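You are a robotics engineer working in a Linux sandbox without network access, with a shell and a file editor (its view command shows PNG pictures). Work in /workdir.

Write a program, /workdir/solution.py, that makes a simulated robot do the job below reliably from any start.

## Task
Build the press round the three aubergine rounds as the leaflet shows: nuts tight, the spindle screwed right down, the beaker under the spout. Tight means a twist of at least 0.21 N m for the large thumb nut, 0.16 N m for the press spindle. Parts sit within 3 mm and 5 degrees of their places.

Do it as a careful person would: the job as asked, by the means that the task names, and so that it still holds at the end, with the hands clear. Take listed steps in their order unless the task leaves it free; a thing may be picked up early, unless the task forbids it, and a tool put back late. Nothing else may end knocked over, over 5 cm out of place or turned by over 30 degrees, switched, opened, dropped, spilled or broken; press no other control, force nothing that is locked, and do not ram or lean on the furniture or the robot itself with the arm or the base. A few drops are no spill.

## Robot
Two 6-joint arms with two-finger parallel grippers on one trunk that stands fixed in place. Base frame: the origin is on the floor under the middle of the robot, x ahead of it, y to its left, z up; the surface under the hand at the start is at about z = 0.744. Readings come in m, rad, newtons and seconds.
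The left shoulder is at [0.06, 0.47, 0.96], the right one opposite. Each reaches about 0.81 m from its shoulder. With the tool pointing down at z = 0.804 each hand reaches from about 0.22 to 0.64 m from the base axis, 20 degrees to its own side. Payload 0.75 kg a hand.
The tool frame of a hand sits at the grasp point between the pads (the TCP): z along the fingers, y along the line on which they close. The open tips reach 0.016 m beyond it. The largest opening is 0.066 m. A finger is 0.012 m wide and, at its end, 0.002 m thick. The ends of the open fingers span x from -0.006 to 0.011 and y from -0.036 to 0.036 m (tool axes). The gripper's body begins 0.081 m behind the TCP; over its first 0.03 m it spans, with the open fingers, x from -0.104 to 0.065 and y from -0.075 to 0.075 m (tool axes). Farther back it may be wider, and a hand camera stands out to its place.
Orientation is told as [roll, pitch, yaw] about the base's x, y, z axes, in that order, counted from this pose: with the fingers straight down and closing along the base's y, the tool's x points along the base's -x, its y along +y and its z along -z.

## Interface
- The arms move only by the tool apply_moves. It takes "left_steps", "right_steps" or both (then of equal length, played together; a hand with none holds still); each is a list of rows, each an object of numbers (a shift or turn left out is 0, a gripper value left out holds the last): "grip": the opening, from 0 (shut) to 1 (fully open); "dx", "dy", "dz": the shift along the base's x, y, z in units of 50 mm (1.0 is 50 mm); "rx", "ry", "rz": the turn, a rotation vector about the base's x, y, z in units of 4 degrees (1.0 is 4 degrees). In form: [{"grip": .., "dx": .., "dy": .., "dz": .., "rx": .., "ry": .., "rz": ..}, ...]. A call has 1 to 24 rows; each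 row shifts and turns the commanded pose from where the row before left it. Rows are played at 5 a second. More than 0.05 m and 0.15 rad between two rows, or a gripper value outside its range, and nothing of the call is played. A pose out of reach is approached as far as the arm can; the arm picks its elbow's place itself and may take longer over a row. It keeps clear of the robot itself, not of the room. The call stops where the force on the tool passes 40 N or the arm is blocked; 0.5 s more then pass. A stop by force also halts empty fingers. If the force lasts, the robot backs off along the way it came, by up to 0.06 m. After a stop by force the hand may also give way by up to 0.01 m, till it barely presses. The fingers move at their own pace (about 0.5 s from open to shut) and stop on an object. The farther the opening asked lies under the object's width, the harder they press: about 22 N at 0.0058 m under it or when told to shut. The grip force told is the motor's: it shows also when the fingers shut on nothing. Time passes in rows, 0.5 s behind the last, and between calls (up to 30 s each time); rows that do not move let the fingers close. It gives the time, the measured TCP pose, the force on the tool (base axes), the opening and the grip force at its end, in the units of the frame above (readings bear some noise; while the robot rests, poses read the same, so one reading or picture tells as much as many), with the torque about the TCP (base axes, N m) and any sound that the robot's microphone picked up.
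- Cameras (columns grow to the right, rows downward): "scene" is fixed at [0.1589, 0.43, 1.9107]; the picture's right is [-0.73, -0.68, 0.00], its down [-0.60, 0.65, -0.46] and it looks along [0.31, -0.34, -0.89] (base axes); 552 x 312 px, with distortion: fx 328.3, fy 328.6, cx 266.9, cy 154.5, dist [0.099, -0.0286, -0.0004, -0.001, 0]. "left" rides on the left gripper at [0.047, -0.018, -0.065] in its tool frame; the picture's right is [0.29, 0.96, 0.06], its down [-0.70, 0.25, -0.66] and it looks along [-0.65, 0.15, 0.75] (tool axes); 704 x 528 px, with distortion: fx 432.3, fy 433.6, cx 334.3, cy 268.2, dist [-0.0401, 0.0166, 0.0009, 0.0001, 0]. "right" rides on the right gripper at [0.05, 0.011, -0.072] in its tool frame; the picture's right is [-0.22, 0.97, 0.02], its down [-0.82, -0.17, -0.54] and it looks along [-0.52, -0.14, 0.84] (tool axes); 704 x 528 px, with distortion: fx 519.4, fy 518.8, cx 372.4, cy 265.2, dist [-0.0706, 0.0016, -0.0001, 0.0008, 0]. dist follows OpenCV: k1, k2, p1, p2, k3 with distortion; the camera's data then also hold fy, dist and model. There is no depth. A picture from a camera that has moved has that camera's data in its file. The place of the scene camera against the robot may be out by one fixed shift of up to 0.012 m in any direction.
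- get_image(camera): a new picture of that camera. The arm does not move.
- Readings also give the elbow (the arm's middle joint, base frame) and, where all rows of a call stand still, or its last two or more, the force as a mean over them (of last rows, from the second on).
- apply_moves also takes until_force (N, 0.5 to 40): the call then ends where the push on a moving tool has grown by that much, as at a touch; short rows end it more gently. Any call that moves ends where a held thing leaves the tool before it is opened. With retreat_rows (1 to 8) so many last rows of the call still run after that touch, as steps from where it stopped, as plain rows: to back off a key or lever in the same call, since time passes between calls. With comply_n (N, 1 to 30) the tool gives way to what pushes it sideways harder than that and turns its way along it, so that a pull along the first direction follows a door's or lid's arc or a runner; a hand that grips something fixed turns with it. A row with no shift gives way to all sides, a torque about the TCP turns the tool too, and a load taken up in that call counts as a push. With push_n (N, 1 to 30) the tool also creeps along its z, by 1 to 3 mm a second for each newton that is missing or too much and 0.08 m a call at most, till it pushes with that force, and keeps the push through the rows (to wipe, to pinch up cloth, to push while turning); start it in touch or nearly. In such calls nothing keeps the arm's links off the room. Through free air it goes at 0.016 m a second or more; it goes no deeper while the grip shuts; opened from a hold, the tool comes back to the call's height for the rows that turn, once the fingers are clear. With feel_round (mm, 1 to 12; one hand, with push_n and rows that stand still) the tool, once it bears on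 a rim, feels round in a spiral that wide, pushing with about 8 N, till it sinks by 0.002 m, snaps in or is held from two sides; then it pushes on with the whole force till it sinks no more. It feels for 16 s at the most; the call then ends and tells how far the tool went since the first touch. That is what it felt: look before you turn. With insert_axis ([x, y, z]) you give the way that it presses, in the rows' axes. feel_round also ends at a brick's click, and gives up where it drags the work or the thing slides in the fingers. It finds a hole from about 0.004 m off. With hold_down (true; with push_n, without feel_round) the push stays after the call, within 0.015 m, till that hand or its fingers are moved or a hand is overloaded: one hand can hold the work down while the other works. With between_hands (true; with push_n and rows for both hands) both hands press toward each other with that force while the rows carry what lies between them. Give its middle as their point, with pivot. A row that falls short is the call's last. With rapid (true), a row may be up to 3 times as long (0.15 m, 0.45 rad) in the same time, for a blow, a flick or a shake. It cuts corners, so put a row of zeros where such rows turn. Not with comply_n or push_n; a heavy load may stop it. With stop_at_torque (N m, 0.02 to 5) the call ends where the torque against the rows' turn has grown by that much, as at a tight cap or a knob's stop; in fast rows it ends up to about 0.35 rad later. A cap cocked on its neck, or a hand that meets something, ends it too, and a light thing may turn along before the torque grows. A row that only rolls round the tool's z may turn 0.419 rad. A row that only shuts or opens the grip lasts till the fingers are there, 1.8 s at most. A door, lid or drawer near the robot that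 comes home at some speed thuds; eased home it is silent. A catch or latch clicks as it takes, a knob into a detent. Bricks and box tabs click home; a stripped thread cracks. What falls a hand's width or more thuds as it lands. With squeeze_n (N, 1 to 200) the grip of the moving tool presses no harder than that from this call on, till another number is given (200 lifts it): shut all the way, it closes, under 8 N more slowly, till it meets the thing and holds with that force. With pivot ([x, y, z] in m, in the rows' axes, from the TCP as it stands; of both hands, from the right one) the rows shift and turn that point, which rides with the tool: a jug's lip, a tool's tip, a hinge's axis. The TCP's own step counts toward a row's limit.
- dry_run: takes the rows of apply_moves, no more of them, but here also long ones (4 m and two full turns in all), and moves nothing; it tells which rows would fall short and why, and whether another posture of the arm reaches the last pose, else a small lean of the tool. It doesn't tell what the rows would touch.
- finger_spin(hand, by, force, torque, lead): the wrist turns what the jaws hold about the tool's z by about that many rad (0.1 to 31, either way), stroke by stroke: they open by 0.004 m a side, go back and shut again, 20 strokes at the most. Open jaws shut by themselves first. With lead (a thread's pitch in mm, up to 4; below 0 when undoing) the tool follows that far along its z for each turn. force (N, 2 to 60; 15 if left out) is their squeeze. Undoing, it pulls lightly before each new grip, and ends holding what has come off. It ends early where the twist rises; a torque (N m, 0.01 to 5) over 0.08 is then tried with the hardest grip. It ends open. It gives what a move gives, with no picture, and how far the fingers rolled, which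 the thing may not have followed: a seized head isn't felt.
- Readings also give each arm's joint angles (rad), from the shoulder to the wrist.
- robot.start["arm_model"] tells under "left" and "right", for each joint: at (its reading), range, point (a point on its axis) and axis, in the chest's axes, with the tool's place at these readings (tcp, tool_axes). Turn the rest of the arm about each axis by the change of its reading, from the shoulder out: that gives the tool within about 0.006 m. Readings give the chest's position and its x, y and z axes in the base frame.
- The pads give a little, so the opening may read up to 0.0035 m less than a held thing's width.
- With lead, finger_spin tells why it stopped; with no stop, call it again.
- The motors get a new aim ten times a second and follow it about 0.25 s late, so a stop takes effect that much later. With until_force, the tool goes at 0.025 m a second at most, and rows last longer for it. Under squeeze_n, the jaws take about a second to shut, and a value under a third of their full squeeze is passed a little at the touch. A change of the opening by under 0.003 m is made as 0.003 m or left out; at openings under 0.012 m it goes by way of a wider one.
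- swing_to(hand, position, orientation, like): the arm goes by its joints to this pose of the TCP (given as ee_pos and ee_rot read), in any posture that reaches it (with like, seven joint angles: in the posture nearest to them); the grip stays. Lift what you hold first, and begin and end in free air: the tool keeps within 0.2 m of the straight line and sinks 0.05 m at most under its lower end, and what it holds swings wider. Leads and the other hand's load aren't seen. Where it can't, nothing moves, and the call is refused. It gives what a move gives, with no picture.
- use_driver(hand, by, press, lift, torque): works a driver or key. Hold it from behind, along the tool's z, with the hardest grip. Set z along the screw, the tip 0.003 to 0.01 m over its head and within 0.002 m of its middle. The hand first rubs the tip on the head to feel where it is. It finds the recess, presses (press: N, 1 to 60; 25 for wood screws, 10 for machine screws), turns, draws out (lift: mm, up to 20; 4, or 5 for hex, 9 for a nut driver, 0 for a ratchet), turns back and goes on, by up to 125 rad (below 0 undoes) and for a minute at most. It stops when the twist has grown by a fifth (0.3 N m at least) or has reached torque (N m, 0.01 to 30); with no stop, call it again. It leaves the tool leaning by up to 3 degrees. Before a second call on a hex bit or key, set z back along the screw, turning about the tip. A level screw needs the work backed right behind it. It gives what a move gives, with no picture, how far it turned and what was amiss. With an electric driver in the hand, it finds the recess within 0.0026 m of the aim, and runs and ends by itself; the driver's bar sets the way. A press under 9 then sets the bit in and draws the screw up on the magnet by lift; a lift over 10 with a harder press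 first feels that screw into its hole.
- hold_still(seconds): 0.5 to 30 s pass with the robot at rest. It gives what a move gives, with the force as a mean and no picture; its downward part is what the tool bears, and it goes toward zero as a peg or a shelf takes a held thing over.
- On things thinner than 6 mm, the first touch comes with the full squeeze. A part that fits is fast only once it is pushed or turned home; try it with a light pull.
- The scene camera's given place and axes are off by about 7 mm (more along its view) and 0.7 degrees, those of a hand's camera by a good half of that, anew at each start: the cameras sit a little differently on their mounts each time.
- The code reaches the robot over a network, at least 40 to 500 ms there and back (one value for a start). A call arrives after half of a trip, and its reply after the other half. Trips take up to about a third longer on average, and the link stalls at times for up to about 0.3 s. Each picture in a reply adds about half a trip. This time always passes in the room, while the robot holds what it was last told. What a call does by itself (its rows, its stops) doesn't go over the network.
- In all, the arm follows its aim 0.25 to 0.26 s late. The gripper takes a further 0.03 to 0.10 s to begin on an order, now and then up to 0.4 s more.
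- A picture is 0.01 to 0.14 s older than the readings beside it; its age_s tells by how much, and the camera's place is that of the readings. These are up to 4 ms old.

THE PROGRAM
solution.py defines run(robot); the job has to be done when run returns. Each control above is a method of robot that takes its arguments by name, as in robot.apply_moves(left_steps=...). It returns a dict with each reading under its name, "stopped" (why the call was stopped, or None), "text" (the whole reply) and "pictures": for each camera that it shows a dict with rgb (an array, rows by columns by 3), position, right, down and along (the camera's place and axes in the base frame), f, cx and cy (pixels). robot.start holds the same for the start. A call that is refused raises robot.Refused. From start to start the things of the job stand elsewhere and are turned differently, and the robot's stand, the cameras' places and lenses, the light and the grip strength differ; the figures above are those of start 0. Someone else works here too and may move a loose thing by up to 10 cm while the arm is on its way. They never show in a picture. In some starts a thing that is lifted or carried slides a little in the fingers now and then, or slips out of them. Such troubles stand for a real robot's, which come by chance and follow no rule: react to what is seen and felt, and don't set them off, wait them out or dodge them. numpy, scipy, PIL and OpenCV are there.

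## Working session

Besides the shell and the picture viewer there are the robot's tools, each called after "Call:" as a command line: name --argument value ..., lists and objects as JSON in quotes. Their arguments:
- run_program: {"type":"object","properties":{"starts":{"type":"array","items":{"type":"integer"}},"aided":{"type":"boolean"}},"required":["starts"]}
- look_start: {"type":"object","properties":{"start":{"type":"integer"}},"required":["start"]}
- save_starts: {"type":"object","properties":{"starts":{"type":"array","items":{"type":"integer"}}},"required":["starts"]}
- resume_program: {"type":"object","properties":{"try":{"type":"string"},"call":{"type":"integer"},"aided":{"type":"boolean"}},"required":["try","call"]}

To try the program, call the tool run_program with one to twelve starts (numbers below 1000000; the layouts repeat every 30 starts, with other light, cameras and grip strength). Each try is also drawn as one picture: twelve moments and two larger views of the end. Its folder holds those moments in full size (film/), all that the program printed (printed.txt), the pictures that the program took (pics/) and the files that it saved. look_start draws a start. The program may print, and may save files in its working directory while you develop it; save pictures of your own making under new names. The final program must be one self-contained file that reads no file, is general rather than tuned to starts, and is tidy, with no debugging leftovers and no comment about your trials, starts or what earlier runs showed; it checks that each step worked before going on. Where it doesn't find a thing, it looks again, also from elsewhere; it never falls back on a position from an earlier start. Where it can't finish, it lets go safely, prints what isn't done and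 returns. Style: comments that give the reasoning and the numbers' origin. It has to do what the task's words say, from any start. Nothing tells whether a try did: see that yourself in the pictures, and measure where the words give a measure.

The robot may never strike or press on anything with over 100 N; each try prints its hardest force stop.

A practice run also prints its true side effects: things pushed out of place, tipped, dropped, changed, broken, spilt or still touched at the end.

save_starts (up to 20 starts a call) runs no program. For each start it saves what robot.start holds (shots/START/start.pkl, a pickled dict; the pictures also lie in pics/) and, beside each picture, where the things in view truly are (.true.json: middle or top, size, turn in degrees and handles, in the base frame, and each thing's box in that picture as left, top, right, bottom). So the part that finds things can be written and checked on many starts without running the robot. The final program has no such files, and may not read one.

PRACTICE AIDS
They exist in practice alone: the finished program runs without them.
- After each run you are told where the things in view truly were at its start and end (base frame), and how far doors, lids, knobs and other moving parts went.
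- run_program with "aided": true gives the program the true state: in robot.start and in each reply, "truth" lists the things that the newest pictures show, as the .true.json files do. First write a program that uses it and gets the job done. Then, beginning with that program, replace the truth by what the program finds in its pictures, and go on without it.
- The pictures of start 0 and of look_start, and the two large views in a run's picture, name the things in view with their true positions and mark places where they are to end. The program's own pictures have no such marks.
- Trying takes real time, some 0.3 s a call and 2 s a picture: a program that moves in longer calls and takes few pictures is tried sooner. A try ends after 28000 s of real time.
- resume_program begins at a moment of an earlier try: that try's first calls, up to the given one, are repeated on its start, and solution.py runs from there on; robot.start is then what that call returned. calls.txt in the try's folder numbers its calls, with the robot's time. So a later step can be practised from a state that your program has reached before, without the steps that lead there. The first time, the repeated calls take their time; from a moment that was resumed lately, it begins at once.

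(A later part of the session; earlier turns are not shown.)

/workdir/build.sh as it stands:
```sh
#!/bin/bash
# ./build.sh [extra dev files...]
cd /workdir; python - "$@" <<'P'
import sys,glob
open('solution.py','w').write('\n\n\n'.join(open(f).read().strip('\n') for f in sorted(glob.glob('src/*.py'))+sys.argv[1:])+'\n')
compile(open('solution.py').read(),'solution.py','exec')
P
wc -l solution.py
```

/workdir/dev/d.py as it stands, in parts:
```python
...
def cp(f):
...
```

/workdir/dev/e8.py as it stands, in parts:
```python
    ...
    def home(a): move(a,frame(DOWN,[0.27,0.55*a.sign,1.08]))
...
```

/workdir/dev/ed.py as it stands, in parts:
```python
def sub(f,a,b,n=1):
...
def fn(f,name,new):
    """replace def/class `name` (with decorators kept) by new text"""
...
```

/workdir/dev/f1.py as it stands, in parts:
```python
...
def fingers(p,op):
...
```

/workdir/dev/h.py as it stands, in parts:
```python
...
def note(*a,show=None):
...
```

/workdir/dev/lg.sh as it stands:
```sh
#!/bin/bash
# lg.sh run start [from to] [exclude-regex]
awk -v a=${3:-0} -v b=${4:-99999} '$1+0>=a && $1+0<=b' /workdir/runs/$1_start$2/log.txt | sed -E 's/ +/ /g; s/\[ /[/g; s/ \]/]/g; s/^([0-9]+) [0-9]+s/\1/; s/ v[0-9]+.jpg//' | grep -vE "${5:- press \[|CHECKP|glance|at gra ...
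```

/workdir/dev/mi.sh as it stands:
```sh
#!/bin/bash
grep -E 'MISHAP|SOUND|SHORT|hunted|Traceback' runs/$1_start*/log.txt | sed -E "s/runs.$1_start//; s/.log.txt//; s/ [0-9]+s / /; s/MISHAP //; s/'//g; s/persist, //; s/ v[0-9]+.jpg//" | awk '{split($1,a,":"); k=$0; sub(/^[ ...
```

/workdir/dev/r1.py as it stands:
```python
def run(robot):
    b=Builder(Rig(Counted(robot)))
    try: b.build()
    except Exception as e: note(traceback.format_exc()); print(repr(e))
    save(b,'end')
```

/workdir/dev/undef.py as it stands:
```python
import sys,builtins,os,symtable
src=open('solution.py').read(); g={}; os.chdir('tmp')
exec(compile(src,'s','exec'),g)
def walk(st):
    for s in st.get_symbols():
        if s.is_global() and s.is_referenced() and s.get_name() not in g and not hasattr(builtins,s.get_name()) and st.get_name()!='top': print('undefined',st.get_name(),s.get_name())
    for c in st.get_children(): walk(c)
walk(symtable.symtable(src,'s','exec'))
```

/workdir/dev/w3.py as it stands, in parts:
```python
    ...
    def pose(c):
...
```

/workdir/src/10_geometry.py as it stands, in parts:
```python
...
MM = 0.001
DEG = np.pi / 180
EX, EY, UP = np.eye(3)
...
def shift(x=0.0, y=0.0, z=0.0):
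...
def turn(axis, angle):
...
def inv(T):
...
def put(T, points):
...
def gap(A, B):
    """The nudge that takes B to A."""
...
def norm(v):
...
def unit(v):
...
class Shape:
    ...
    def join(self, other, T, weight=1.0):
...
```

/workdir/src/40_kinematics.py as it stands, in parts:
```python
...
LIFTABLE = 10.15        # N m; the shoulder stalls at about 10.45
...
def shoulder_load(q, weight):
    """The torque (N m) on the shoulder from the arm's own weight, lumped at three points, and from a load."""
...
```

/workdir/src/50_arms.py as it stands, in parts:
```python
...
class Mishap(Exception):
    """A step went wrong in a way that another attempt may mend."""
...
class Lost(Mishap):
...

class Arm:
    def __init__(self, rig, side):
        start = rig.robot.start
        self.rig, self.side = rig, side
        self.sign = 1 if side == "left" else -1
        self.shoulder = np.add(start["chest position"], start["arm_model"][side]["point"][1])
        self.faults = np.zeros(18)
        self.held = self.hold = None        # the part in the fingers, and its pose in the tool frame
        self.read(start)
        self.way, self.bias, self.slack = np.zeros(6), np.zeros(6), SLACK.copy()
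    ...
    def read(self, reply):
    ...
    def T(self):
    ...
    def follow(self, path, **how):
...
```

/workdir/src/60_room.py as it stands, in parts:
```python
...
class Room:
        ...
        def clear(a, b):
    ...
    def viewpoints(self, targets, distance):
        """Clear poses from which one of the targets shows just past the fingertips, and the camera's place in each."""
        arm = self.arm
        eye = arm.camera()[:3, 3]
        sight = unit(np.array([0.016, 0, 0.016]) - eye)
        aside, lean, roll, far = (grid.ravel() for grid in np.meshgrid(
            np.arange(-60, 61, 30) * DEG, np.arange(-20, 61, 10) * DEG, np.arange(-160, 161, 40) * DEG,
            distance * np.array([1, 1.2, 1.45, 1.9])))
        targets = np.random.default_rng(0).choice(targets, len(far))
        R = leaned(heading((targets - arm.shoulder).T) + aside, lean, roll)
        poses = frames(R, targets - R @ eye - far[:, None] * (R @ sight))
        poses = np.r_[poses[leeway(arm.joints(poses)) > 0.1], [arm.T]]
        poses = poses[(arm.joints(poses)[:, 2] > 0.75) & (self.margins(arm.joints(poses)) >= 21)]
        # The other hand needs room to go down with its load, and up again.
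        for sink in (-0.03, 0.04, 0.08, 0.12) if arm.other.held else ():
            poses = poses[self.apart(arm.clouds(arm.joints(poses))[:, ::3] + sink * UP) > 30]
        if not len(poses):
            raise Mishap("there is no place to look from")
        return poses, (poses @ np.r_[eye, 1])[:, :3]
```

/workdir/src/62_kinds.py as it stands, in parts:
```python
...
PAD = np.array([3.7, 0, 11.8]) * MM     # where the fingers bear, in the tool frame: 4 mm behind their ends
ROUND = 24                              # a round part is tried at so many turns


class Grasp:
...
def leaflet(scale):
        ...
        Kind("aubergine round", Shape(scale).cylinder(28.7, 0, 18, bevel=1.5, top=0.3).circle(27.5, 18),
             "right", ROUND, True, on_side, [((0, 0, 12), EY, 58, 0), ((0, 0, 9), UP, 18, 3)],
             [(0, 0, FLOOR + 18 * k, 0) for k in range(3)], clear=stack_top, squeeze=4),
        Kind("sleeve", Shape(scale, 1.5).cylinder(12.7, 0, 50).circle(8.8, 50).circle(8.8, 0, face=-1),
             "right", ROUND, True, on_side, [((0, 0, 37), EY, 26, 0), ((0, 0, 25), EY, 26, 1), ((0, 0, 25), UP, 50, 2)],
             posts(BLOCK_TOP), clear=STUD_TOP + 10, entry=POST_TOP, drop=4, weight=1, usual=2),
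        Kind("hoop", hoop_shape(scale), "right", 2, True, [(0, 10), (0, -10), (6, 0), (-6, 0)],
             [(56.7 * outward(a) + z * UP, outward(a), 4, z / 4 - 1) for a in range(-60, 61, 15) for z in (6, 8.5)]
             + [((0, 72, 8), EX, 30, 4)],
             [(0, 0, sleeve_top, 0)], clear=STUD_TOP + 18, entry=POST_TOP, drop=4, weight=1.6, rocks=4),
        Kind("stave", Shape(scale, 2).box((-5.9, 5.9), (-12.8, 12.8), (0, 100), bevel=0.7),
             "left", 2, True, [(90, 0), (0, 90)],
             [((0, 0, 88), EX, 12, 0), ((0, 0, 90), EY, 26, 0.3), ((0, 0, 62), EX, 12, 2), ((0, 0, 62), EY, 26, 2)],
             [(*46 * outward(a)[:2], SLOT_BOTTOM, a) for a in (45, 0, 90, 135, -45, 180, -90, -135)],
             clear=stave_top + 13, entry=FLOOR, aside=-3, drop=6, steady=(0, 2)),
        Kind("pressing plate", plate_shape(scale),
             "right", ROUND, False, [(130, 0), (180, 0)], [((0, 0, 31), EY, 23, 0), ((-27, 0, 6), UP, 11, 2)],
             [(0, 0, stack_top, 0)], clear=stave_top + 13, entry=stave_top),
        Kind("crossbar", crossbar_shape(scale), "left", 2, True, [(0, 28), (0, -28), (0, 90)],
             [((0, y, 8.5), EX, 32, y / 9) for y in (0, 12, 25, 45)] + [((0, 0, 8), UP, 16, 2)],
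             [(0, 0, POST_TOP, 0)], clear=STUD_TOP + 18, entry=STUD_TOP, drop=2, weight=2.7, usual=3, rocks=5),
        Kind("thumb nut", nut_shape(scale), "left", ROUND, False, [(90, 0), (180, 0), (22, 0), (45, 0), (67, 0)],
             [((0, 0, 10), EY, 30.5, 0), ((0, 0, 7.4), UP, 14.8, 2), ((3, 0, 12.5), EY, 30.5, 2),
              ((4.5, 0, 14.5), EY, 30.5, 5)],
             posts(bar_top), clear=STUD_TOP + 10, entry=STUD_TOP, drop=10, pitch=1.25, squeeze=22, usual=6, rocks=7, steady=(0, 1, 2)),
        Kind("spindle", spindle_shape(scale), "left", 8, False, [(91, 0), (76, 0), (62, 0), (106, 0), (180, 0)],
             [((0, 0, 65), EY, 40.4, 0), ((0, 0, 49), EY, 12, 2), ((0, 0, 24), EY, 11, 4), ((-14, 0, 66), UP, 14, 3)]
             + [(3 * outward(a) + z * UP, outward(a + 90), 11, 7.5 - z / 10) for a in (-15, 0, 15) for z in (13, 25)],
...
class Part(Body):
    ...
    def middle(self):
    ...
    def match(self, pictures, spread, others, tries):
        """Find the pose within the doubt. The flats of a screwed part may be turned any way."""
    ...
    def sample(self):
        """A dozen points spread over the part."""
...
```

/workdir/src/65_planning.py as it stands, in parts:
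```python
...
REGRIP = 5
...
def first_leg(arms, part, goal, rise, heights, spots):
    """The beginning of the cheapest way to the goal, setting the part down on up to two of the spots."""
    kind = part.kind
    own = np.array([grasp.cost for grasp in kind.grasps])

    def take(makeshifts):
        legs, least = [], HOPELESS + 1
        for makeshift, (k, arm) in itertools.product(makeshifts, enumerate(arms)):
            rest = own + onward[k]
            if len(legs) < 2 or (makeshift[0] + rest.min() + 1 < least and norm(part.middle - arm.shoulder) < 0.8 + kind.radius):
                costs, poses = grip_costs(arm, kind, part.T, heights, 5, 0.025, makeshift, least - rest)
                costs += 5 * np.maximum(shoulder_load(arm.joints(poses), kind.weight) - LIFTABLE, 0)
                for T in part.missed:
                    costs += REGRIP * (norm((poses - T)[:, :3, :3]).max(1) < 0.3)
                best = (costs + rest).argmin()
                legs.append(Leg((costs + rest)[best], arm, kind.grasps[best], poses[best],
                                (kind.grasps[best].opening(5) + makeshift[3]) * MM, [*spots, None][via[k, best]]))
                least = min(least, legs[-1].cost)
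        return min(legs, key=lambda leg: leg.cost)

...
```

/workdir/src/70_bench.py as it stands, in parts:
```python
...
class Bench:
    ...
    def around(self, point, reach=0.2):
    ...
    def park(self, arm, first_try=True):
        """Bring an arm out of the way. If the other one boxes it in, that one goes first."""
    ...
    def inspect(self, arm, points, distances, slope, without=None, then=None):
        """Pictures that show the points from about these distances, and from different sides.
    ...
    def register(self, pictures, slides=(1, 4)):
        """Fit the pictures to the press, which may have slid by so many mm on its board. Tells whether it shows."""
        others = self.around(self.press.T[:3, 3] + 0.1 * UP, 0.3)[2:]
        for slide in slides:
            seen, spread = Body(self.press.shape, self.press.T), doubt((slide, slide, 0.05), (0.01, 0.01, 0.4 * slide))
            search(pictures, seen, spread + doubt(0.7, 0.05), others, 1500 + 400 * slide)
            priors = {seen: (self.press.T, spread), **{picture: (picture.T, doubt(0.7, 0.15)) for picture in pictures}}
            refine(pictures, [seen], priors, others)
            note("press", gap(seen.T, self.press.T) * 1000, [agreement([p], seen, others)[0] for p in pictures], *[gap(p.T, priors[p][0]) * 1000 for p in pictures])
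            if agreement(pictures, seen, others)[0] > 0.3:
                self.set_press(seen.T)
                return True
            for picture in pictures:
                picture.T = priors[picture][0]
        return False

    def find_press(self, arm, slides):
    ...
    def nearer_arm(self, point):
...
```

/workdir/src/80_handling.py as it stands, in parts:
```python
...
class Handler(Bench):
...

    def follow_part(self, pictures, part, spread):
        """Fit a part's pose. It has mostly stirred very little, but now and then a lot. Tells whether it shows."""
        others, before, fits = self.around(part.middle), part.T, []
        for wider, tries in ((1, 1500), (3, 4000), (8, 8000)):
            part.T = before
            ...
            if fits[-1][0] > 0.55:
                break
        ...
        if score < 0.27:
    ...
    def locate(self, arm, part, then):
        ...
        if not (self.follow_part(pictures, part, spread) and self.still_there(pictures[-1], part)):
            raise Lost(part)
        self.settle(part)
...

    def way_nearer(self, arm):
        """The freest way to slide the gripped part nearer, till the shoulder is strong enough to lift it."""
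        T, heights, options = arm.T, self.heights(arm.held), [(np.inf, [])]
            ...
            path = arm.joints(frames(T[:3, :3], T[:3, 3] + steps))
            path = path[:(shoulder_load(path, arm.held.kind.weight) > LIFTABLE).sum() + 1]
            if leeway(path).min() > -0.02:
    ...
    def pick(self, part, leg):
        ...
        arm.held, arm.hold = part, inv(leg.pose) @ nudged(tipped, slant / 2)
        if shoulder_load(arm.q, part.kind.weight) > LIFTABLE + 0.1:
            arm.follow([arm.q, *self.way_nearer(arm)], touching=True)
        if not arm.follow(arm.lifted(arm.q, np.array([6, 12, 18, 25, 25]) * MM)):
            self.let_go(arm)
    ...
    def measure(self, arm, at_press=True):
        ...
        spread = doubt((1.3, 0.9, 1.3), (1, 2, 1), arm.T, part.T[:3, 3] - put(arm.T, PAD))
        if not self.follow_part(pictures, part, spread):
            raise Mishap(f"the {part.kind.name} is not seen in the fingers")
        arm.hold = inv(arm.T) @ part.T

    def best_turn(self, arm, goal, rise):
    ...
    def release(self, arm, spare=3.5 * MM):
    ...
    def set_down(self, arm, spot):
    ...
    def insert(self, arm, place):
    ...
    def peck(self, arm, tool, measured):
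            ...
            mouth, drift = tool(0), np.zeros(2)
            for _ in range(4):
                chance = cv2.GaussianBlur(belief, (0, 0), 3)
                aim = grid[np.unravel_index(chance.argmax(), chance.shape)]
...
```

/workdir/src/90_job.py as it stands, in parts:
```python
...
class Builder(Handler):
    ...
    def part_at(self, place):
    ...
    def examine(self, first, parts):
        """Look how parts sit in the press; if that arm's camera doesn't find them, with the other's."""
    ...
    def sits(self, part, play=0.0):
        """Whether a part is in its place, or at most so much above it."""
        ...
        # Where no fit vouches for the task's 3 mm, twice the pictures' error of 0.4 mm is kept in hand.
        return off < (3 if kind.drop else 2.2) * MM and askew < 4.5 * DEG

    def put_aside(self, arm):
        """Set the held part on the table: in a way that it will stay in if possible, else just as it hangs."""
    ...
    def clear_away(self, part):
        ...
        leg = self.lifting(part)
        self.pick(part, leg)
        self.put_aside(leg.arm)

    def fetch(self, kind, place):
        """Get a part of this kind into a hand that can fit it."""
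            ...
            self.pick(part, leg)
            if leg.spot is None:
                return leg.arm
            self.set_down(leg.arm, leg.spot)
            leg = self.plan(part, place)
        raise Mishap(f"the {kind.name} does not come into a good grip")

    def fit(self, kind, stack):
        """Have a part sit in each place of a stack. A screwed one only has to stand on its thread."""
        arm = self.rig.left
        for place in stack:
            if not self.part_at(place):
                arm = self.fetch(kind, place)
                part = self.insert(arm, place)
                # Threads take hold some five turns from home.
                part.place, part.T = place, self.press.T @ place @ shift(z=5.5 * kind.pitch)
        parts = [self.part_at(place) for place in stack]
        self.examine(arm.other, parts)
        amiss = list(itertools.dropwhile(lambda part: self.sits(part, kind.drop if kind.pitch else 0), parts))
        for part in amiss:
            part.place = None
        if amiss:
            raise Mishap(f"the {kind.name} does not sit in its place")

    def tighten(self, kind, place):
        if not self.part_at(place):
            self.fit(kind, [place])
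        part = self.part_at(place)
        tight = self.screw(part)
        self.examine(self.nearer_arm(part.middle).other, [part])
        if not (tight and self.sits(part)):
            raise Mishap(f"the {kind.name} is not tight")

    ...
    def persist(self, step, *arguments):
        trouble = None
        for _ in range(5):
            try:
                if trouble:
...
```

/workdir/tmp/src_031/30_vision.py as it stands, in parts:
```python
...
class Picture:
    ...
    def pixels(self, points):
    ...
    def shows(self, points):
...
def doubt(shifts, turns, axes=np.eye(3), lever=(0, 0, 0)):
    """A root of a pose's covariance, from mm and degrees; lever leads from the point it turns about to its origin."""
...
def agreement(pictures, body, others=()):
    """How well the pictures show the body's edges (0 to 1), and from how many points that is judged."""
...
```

View /workdir/tmp/a.png

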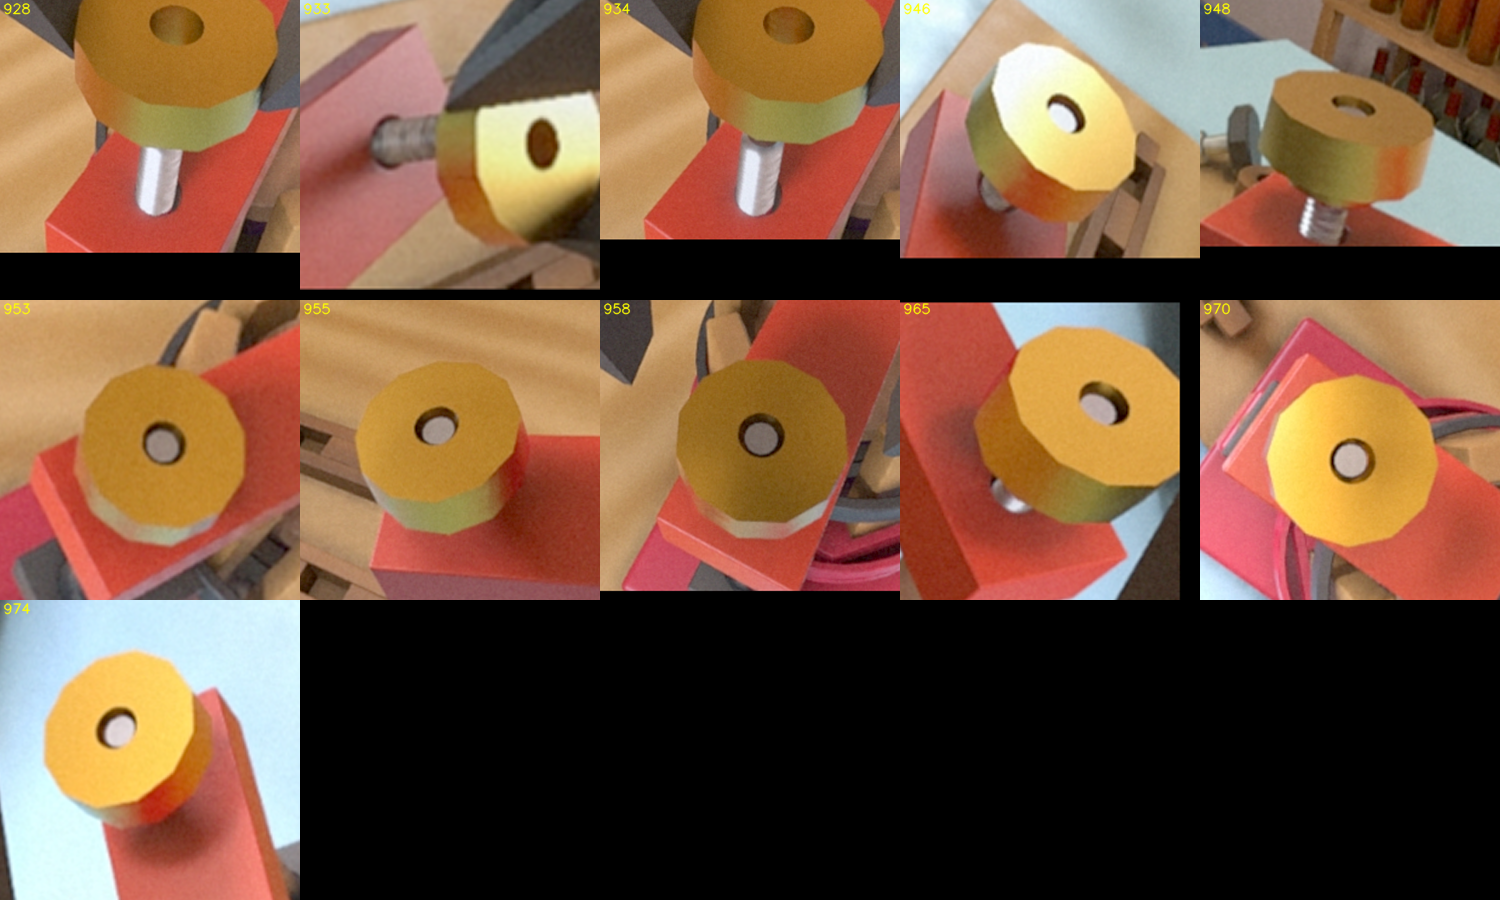

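```bash
cd /workdir; W=230 dev/lg.sh 041 95 900 1120 'CHECKP' | grep 'press \[' | cut -c1-230; python dev/vw.py 041 95:934 95:948
```

```text
909 press [-0.15 0.09 0. -0. -0. -0.69] [0.41 0.56] [0.45 -0.18 0.25 0.17 -0.58 -0.17] [-0.37 0.14 -0.47 -1.32 -0.02 0.19] 
928 press [0.02 -0.08 0. 0. 0. 0.3] [0.15 0.15 0.26] [0. 0. 0. 0. 0. 0.] [0. 0. 0. 0. 0. 0.] [-0.01 0.04 -0.04 0.19 0.04 -0.01] 
928 press [2.79 -3.81 -0. 0. 0. -6.33] [0.15 0.15 0.32] [0. 0. 0. 0. 0. 0.] [0. 0. 0. 0. 0. 0.] [-0.09 0.12 0. 0.23 0.06 0.05] 
934 press [-1.73 1.3 0. -0. -0.01 3.52] [0.28 0.52 0.28] [0.72 -0.1 -0.37 -1.15 -0.61 -2.1] [0.69 -0.35 -0.1 -2.16 -1. -1.7] [-0.56 -0.18 -0. -0.21 0.76 -0.45] 
948 press [-0.59 0.61 -0. -0. -0. 1.16] [0.15 0.19] [0. 0. 0. 0. 0. 0.] [0.29 -0.3 0. -0.37 -0.36 -1.] 
948 press [-0.98 1.11 -0. -0. -0. 1.75] [0.15 0.19] [0. 0. 0. 0. 0. 0.] [0.03 -0.03 0. -0.04 -0.04 -0.11] 
1062 press [-0.8 1.21 0. -0. -0.01 2.7] [0.12 0.12 0.52] [0.22 -0.1 0.14 0.11 -0.61 -0.63] [0.17 0.03 0.1 0.39 -0.17 -0.61] [-0. -0.52 -0.31 -1.92 0.44 -0.41] 
1104 press [-0.01 0.55 0. 0. -0. -0.61] [0.17 0.14 0.62] [0.01 -0.03 -0.15 -0.47 -0.02 -0.04] [0.03 -0.02 0. -0.04 -0.07 -0.1] [-0.04 -0.21 -0.26 -1.6 0.95 -0.12] 
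1118 press [-0.14 0.49 0. 0. -0. 1.2] [0.12 0.25 0.6] [0.16 -0.19 -0.21 -0.74 0.09 -0.65] [-0.05 0. 0.04 0.11 0.15 0.14] [-0.04 -0.06 -0.13 -0.91 1.02 -0.23] 
```

View /workdir/tmp/a.png

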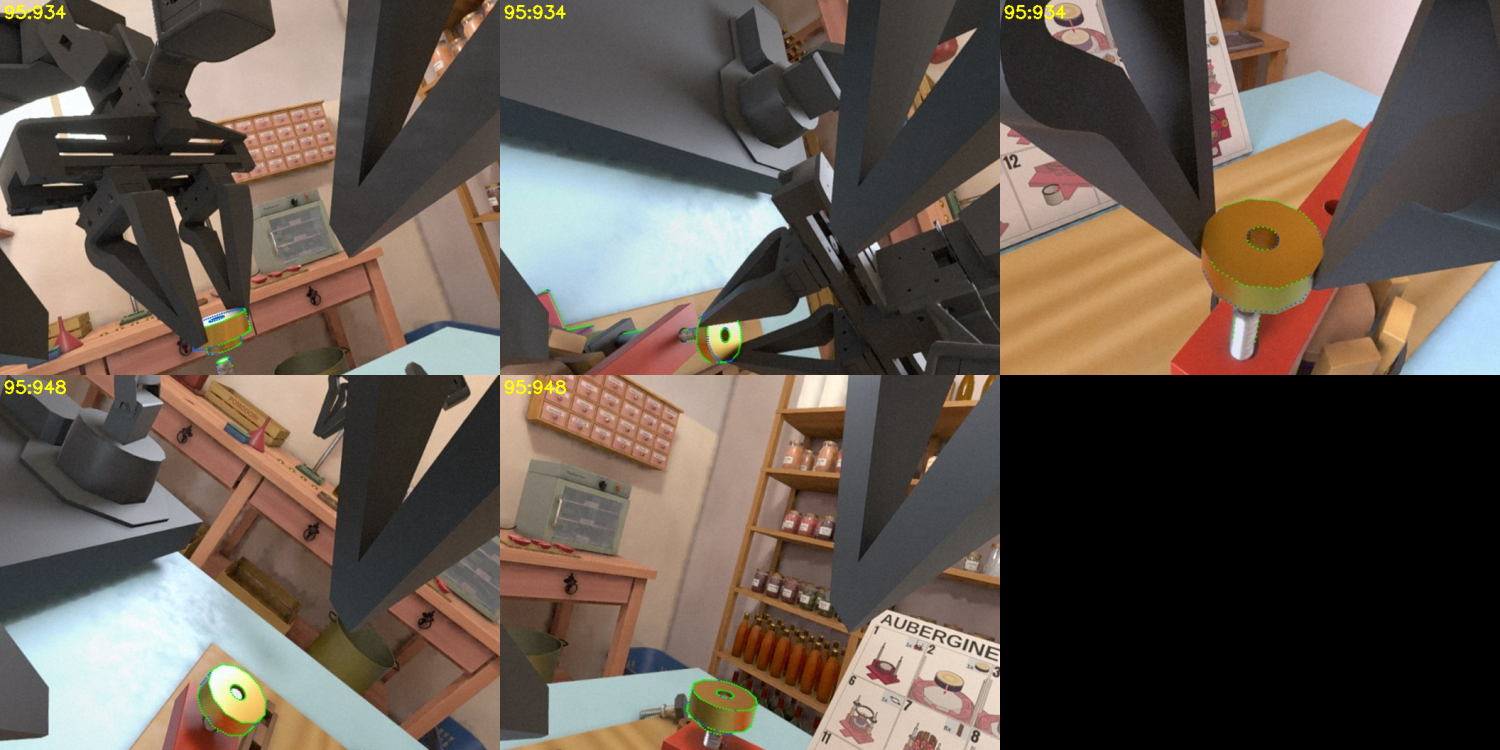

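```bash
cd /workdir; cat > dev/c6.py <<'E'
exec(open('dev/d.py').read())
out=[]
for f in sorted(glob.glob('runs/04*_start*/cp_survey.pkl')+glob.glob('runs/03[34]*_start*/cp_survey.pkl')):
    b=cp(f); out.append(f.split('start')[1][:-14]+':'+'/'.join('%d,%d'%tuple(a.view.pixels(np.array([.016,0,.016]))) for a in b.rig.arms))
print(' '.join(out))
E
python dev/c6.py; for f in runs/0[34]*_start*/log.txt; do awk -v f=$(echo $f | sed 's/runs.//;s/_start/:/;s/.log.txt//') '/ plan (hoop|crossbar|spindle|pressing)/{p=$0; sub(/^[0-9]+ [0-9]+s plan /,"",p); gsub(/ +/," ",p); w=1; next} w&&/followed/{x=$0; gsub(/.*\] \[/,"",x); gsub(/\].*/,"",x); n=split(x,a," "); r=sqrt(a[4]^2+a[5]^2); if(r>60) print f,p,"tilt",int(r); w=0}' $f; done | cut -c1-150
```

```text
11:361,151/356,159 16:365,159/288,144 17:456,125/297,154 19:395,142/321,202 21:335,166/310,182 26:344,98/326,221 28:384,94/359,126 4:441,196/281,179 7:376,183/349,169 10:417,146/351,88 12:357,157/340,126 13:369,141/338,177 16:365,159/288,144 18:334,174/341,122 22:327,168/334,122 25:325,175/330,139 4:441,196/281,179 8:382,166/304,128 64:405,115/314,138 66:417,176/376,181 69:330,163/335,188 70:361,88/345,187 71:386,178/310,194 74:374,132/352,170 76:346,197/361,155 83:419,115/280,200 86:371,169/299,141 105:357,146/266,145 116:404,142/334,136 91:329,163/343,142 92:423,220/328,126 93:368,101/378,180 95:353,104/390,52 97:389,104/341,128 98:389,181/398,156
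030:1 hoop right 3.326 3.843 [ 0. -0.26 -0.97] [ 0. -0.26 -0.97] False  tilt 67
031:22 hoop right 16.500 3.803 [-0.3 -0.53 -0.79] [ 0.42 0.44 -0.79] True  tilt 125
033:21 spindle left 9.605 37.763 [0.87 0. 0.5 ] [ 0.48 0.08 -0.87] True  tilt 195
033:26 spindle left 21.086 11.141 [-0.97 0. 0.26] [ 0.72 -0.15 -0.68] True  tilt 121
033:26 spindle right 1.284 37.509 [-0.87 0. -0.5 ] [-0.01 0.27 -0.96] False  tilt 63
034:12 spindle left 25.267 10.829 [-0.79 0. 0.61] [ 0.56 -0.33 -0.76] True  tilt 67
034:18 spindle left 15.310 10.332 [0.87 0. 0.5 ] [ 0.39 -0.2 -0.9 ] True  tilt 124
036:8 spindle left 22.798 13.328 [0.61 0.79 0. ] [ 0.53 -0.65 -0.55] True  tilt 81
040:76 spindle left 6.514 40.428 [-0.99 0. -0.13] [ 0.58 0.17 -0.8 ] False  tilt 125
041:105 spindle left 7.352 38.599 [ 0.61 0. -0.79] [ 0.44 -0.08 -0.89] False  tilt 64
041:116 spindle left 0.802 37.506 [-0.61 0. -0.79] [-0.44 -0.44 -0.78] False  tilt 60
041:98 spindle left 22.527 13.332 [0.61 0.79 0. ] [ 0.53 -0.64 -0.55] True  tilt 81
```

```bash
cd /workdir; git status >/dev/null 2>&1; cp -r src /workdir/tmp/src_041; cat > /tmp/e.py <<'E'
exec(open('dev/ed.py').read())
sub('60','''        sight = unit(np.array([0.016, 0, 0.016]) - eye)
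''','''        # On some brackets that is at the picture's rim; then the target goes between the fingers.
        marks = np.array([(x, 0, 0.016) for x in np.arange(0.016, -0.03, -0.002)])
        sight = unit(marks[(arm.view.pixels(marks)[:, 1] > 135).argmax()] - eye)
''')
sub('50','''class Arm:
''','''class Slipped(Lost):
    """The part has left the fingers."""


class Arm:
''')
sub('50','raise Lost(part)','raise Slipped(part)')
sub('70','''            if agreement(pictures, seen, others)[0] > 0.3:
''','''            score, count = agreement(pictures, seen, others)
            note("press [count", count)
            # A few edges fit nearly anywhere, so it takes many to believe in a long slide.
            if score > 0.3 and (slide == 1 or count > 80):
''')
fn('80','follow_part','''    def follow_part(self, pictures, part, spread, elsewhere=()):
        """Fit a part's pose. It has mostly stirred very little, but now and then a lot. Tells whether it shows."""
        others, before = self.around(part.middle), part.T
        guesses = [(before, 1, 0.55), (before, 3, 0.55), (before, 8, 0.3), *[(T, 6, 0.45) for T in elsewhere]]
        best, found = 0.27, None
        for guess, wider, enough in guesses:
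            part.T = guess
            score = part.match(pictures, wider * spread, others, 600 + 1000 * wider) - 0.03 * np.log(wider)
            if score > best:
                best, found = score, part.T
            if best > enough:
                break
        part.T = before if found is None else found
        note("followed", part.kind.name, best, gap(part.T, before) * 1000, show=(pictures, [part, self.press], others))
        return found is not None
''')
sub('80','''        if not self.follow_part(pictures, part, spread):
            raise Mishap(f"the {part.kind.name} is not seen in the fingers")
        arm.hold = inv(arm.T) @ part.T
''','''        # It may have swung down about the line between the pads. If it isn't seen, the worst is assumed.
        swung = [arm.T @ shift(*PAD) @ turn(EY, angle * DEG) @ shift(*-PAD) @ arm.hold for angle in range(-100, 101, 25)]
        swung = [T for T in swung if put(T, part.kind.middle)[2] < part.middle[2] - 3 * MM]
        seen = self.follow_part(pictures, part, spread, swung)
        if not seen:
            part.T = min(swung, key=lambda T: put(T, part.kind.middle)[2], default=part.T)
        arm.hold = inv(arm.T) @ part.T
        if not seen:
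            raise Mishap(f"the {part.kind.name} is not seen in the fingers")
''')
# drag-only pinches
sub('62','''             + [((0, 72, 8), EX, 30, 4)],''','''             + [((0, 72, 8), EX, 30, DRAG)],''')
sub('62','''[((0, y, 8.5), EX, 32, y / 9) for y in (0, 12, 25, 45)] + [((0, 0, 8), UP, 16, 2)],''','''[((0, y, 8.5), EX, 32, cost) for y, cost in ((0, 0), (12, 1.3), (20, 4), (45, DRAG), (80, DRAG))]
             + [((0, 0, 8), UP, 16, 2)],''')
sub('62','''ROUND = 24                              # a round part is tried at so many turns
''','''ROUND = 24                              # a round part is tried at so many turns
DRAG = 99                               # marks a pinch that can only drag: the pads hold a mere 0.07 N m about their line
''')
sub('65','''            rest = own + onward[k]
''','''            rest = np.where(far & (own == DRAG), (own + onward).min() + 2 * REGRIP, own + onward[k])
''')
sub('65','''    own = np.array([grasp.cost for grasp in kind.grasps])

    def take''','''    own = np.array([grasp.cost for grasp in kind.grasps])
    far = min(norm(part.middle - arm.shoulder) for arm in arms) > 0.66

    def take''')
sub('80','''    def way_nearer(self, arm):
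        """The freest way to slide the gripped part nearer, till the shoulder is strong enough to lift it."""''','''    def way_nearer(self, arm, load):
        """The freest way to slide the gripped part nearer, till lifting it would put only that load on the shoulder."""''')
sub('80','arm.held.kind.weight) > LIFTABLE).sum()','arm.held.kind.weight) > load).sum()')
sub('80','''        if shoulder_load(arm.q, part.kind.weight) > LIFTABLE + 0.1:
            arm.follow([arm.q, *self.way_nearer(arm)], touching=True)
''','''        load = shoulder_load(arm.q, part.kind.weight)
        if grasp.cost == DRAG:
            # One N m less is about 6 cm nearer.
            arm.follow([arm.q, *self.way_nearer(arm, load - 1)], touching=True)
            self.release(arm, 6 * MM).missed.clear()
            return
        if load > LIFTABLE + 0.1:
            arm.follow([arm.q, *self.way_nearer(arm, LIFTABLE)], touching=True)
''')
sub('90','''        self.pick(part, leg)
        self.put_aside(leg.arm)
''','''        self.pick(part, leg)
        if leg.arm.held:
            self.put_aside(leg.arm)
''')
sub('90','''            if leg.spot is None:
                return leg.arm
            self.set_down(leg.arm, leg.spot)
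''','''            if leg.arm.held and leg.spot is None:
                return leg.arm
            if leg.arm.held:
                self.set_down(leg.arm, leg.spot)
''')
sub('90','for _ in range(4):\n            self.locate','for _ in range(5):\n            self.locate')
fn('90','examine','''    def examine(self, first, parts, play=0.0):
        """Look how a stack of parts sits in the press. Returns them from the lowest one that is amiss on.

        If anything seems amiss, the other arm gives a second opinion, on the press's own place too.
        """
        *lower, top = parts
        # The seams in a stack are faint, but the top one's height vouches for that of the others.
        spreads = [doubt((1, 1, 0.05), 0.01)] * len(lower) + [doubt((1, 1, 2.5), 0.8, lever=top.T[:3, 3] - top.middle)]
        for arm in (first, first.other):
            self.park(arm.other)
            if arm is not first:
                self.find_press(arm, (2, 8, 40))
            pictures = self.inspect(arm, top.sample(), [0.17 + top.kind.radius] * 2, 40 * DEG, top)
            self.register(pictures)
            unseen = [part for part, spread in zip(parts, spreads) if not self.follow_part(pictures, part, spread)]
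            amiss = list(itertools.dropwhile(lambda part: self.sits(part, play), parts))
            if top not in unseen and not amiss:
                return []
        if unseen:
            raise Lost(unseen[-1])
        return amiss
''')
fn('90','fit','''    def fit(self, kind, stack):
        """Have a part sit in each place of a stack. A screwed one only has to stand on its thread."""
        arm = self.rig.left
        for place in stack:
            if not self.part_at(place):
                try:
                    arm = self.fetch(kind, place)
                    part = self.insert(arm, place)
                except Slipped as slip:
                    # If that was right over its place, it may well have slid home.
                    part = slip.part
                    if part.kind is not kind or norm(part.middle[:2] - (self.press.T @ place)[:2, 3]) > 8 * MM:
                        raise
                # Threads take hold some five turns from home.
                part.place, part.T = place, self.press.T @ place @ shift(z=5.5 * kind.pitch)
        amiss = self.examine(arm.other, [self.part_at(place) for place in stack], kind.drop if kind.pitch else 0)
        for part in amiss:
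            part.place = None
        if amiss:
            raise Mishap(f"the {kind.name} does not sit in its place")
''')
sub('90','''        self.examine(self.nearer_arm(part.middle).other, [part])
        if not (tight and self.sits(part)):
''','''        if self.examine(self.nearer_arm(part.middle).other, [part]) or not tight:
''')
sub('90','return off < (3 if kind.drop else 2.2) * MM and askew','return off < (3 if kind.drop else 2.2) * MM + play / 10 and askew')
E
python /tmp/e.py; ./build.sh dev/h.py dev/r1.py; python dev/undef.py; cat dev/w8.py
```

```text
2523 solution.py
# hard first picks: cost and makeshift
exec(open('/workdir/dev/d.py').read())
def describe(b,p,l):
    tipped=l.pose@inv(l.grasp.tool); sl=min((gap(T,tipped) for T in p.T@p.kind.likes),key=norm)[3:]/DEG
    pad=put(l.grasp.tool,PAD)/p.shape.mm; q=l.arm.joints(l.pose)
    return f'{l.cost:.0f}{l.arm.side[0]}'+'*'*(l.spot is not None)+(f'(w{l.grasp.width/p.shape.mm:.0f} z{pad[2]:.0f} yaw{sl[2]:.0f} tilt{norm(sl[:2]):.0f} op{l.opening*1000:.0f} r{norm((p.middle-l.arm.shoulder)[:2]):.3f})' if l.cost>11 else '')
def stage(n,name):
    b=cp(RUNS[n]+'/survey'); x,y,yaw=WORK_PLACES[1]
    b.press.T=b.board.T @ shift(*np.multiply((x, y), b.board.shape.mm)) @ turn(UP, yaw * DEG)
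    for kind in b.kinds:
        if kind.name==name: return b,kind
        for place,p in zip(kind.places,[p for p in b.parts if p.kind is kind]): p.place=place; p.T=b.press.T@place
if __name__=='__main__':
  for n in map(int,sys.argv[2:]):
    out=[]
    for name in sys.argv[1].split(','):
        b,kind=stage(n,name)
        out.append(name[-4:]+' '+' '.join(describe(b,p,b.plan(p,kind.places[0])) for p in b.parts if p.kind is kind))
    print(n,' | '.join(out),flush=True)
```

```bash
cd /workdir; (timeout 560 python dev/w8.py hoop,crossbar $(seq 0 14) > tmp/wa.txt 2>&1 &  timeout 560 python dev/w8.py hoop,crossbar $(seq 15 29) > tmp/wb.txt 2>&1; wait); cat tmp/wa.txt tmp/wb.txt
```

```text
0 hoop 8r | sbar 5l
1 hoop 12r*(w30 z8 yaw0 tilt0 op39 r0.702) | sbar 3l
2 hoop 7r | sbar 1l
3 hoop 7r | sbar 1l
4 hoop 3r | sbar 13l(w32 z8 yaw-12 tilt0 op40 r0.604)
5 hoop 8r | sbar 0l
6 hoop 4r | sbar 0l
7 hoop 3r | sbar 1l
8 hoop 4r | sbar 2l
9 hoop 5r | sbar 5l
10 hoop 8r | sbar 9l
11 hoop 9r | sbar 2l
12 hoop 4r | sbar 2l
13 hoop 4r | sbar 1l
14 hoop 13r*(w4 z8 yaw0 tilt0 op14 r0.707) | sbar 1l
15 hoop 10r | sbar 1l
16 hoop 11r(w4 z8 yaw-0 tilt0 op14 r0.733) | sbar 3l
17 hoop 4r | sbar 0l
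18 hoop 12r*(w4 z8 yaw-0 tilt0 op14 r0.677) | sbar 0l
19 hoop 15r*(w30 z8 yaw0 tilt0 op38 r0.696) | sbar 7l
20 hoop 12r*(w30 z8 yaw-0 tilt0 op39 r0.714) | sbar 0l
21 hoop 4r | sbar 1l
22 hoop 16r*(w4 z8 yaw-0 tilt0 op14 r0.724) | sbar 0l
23 hoop 4r | sbar 0l
24 hoop 7r | sbar 3l
25 hoop 8r | sbar 2l
26 hoop 11r* | sbar 1l
27 hoop 7r | sbar 1l
28 hoop 9r | sbar 1l
29 hoop 11r | sbar 0l
```

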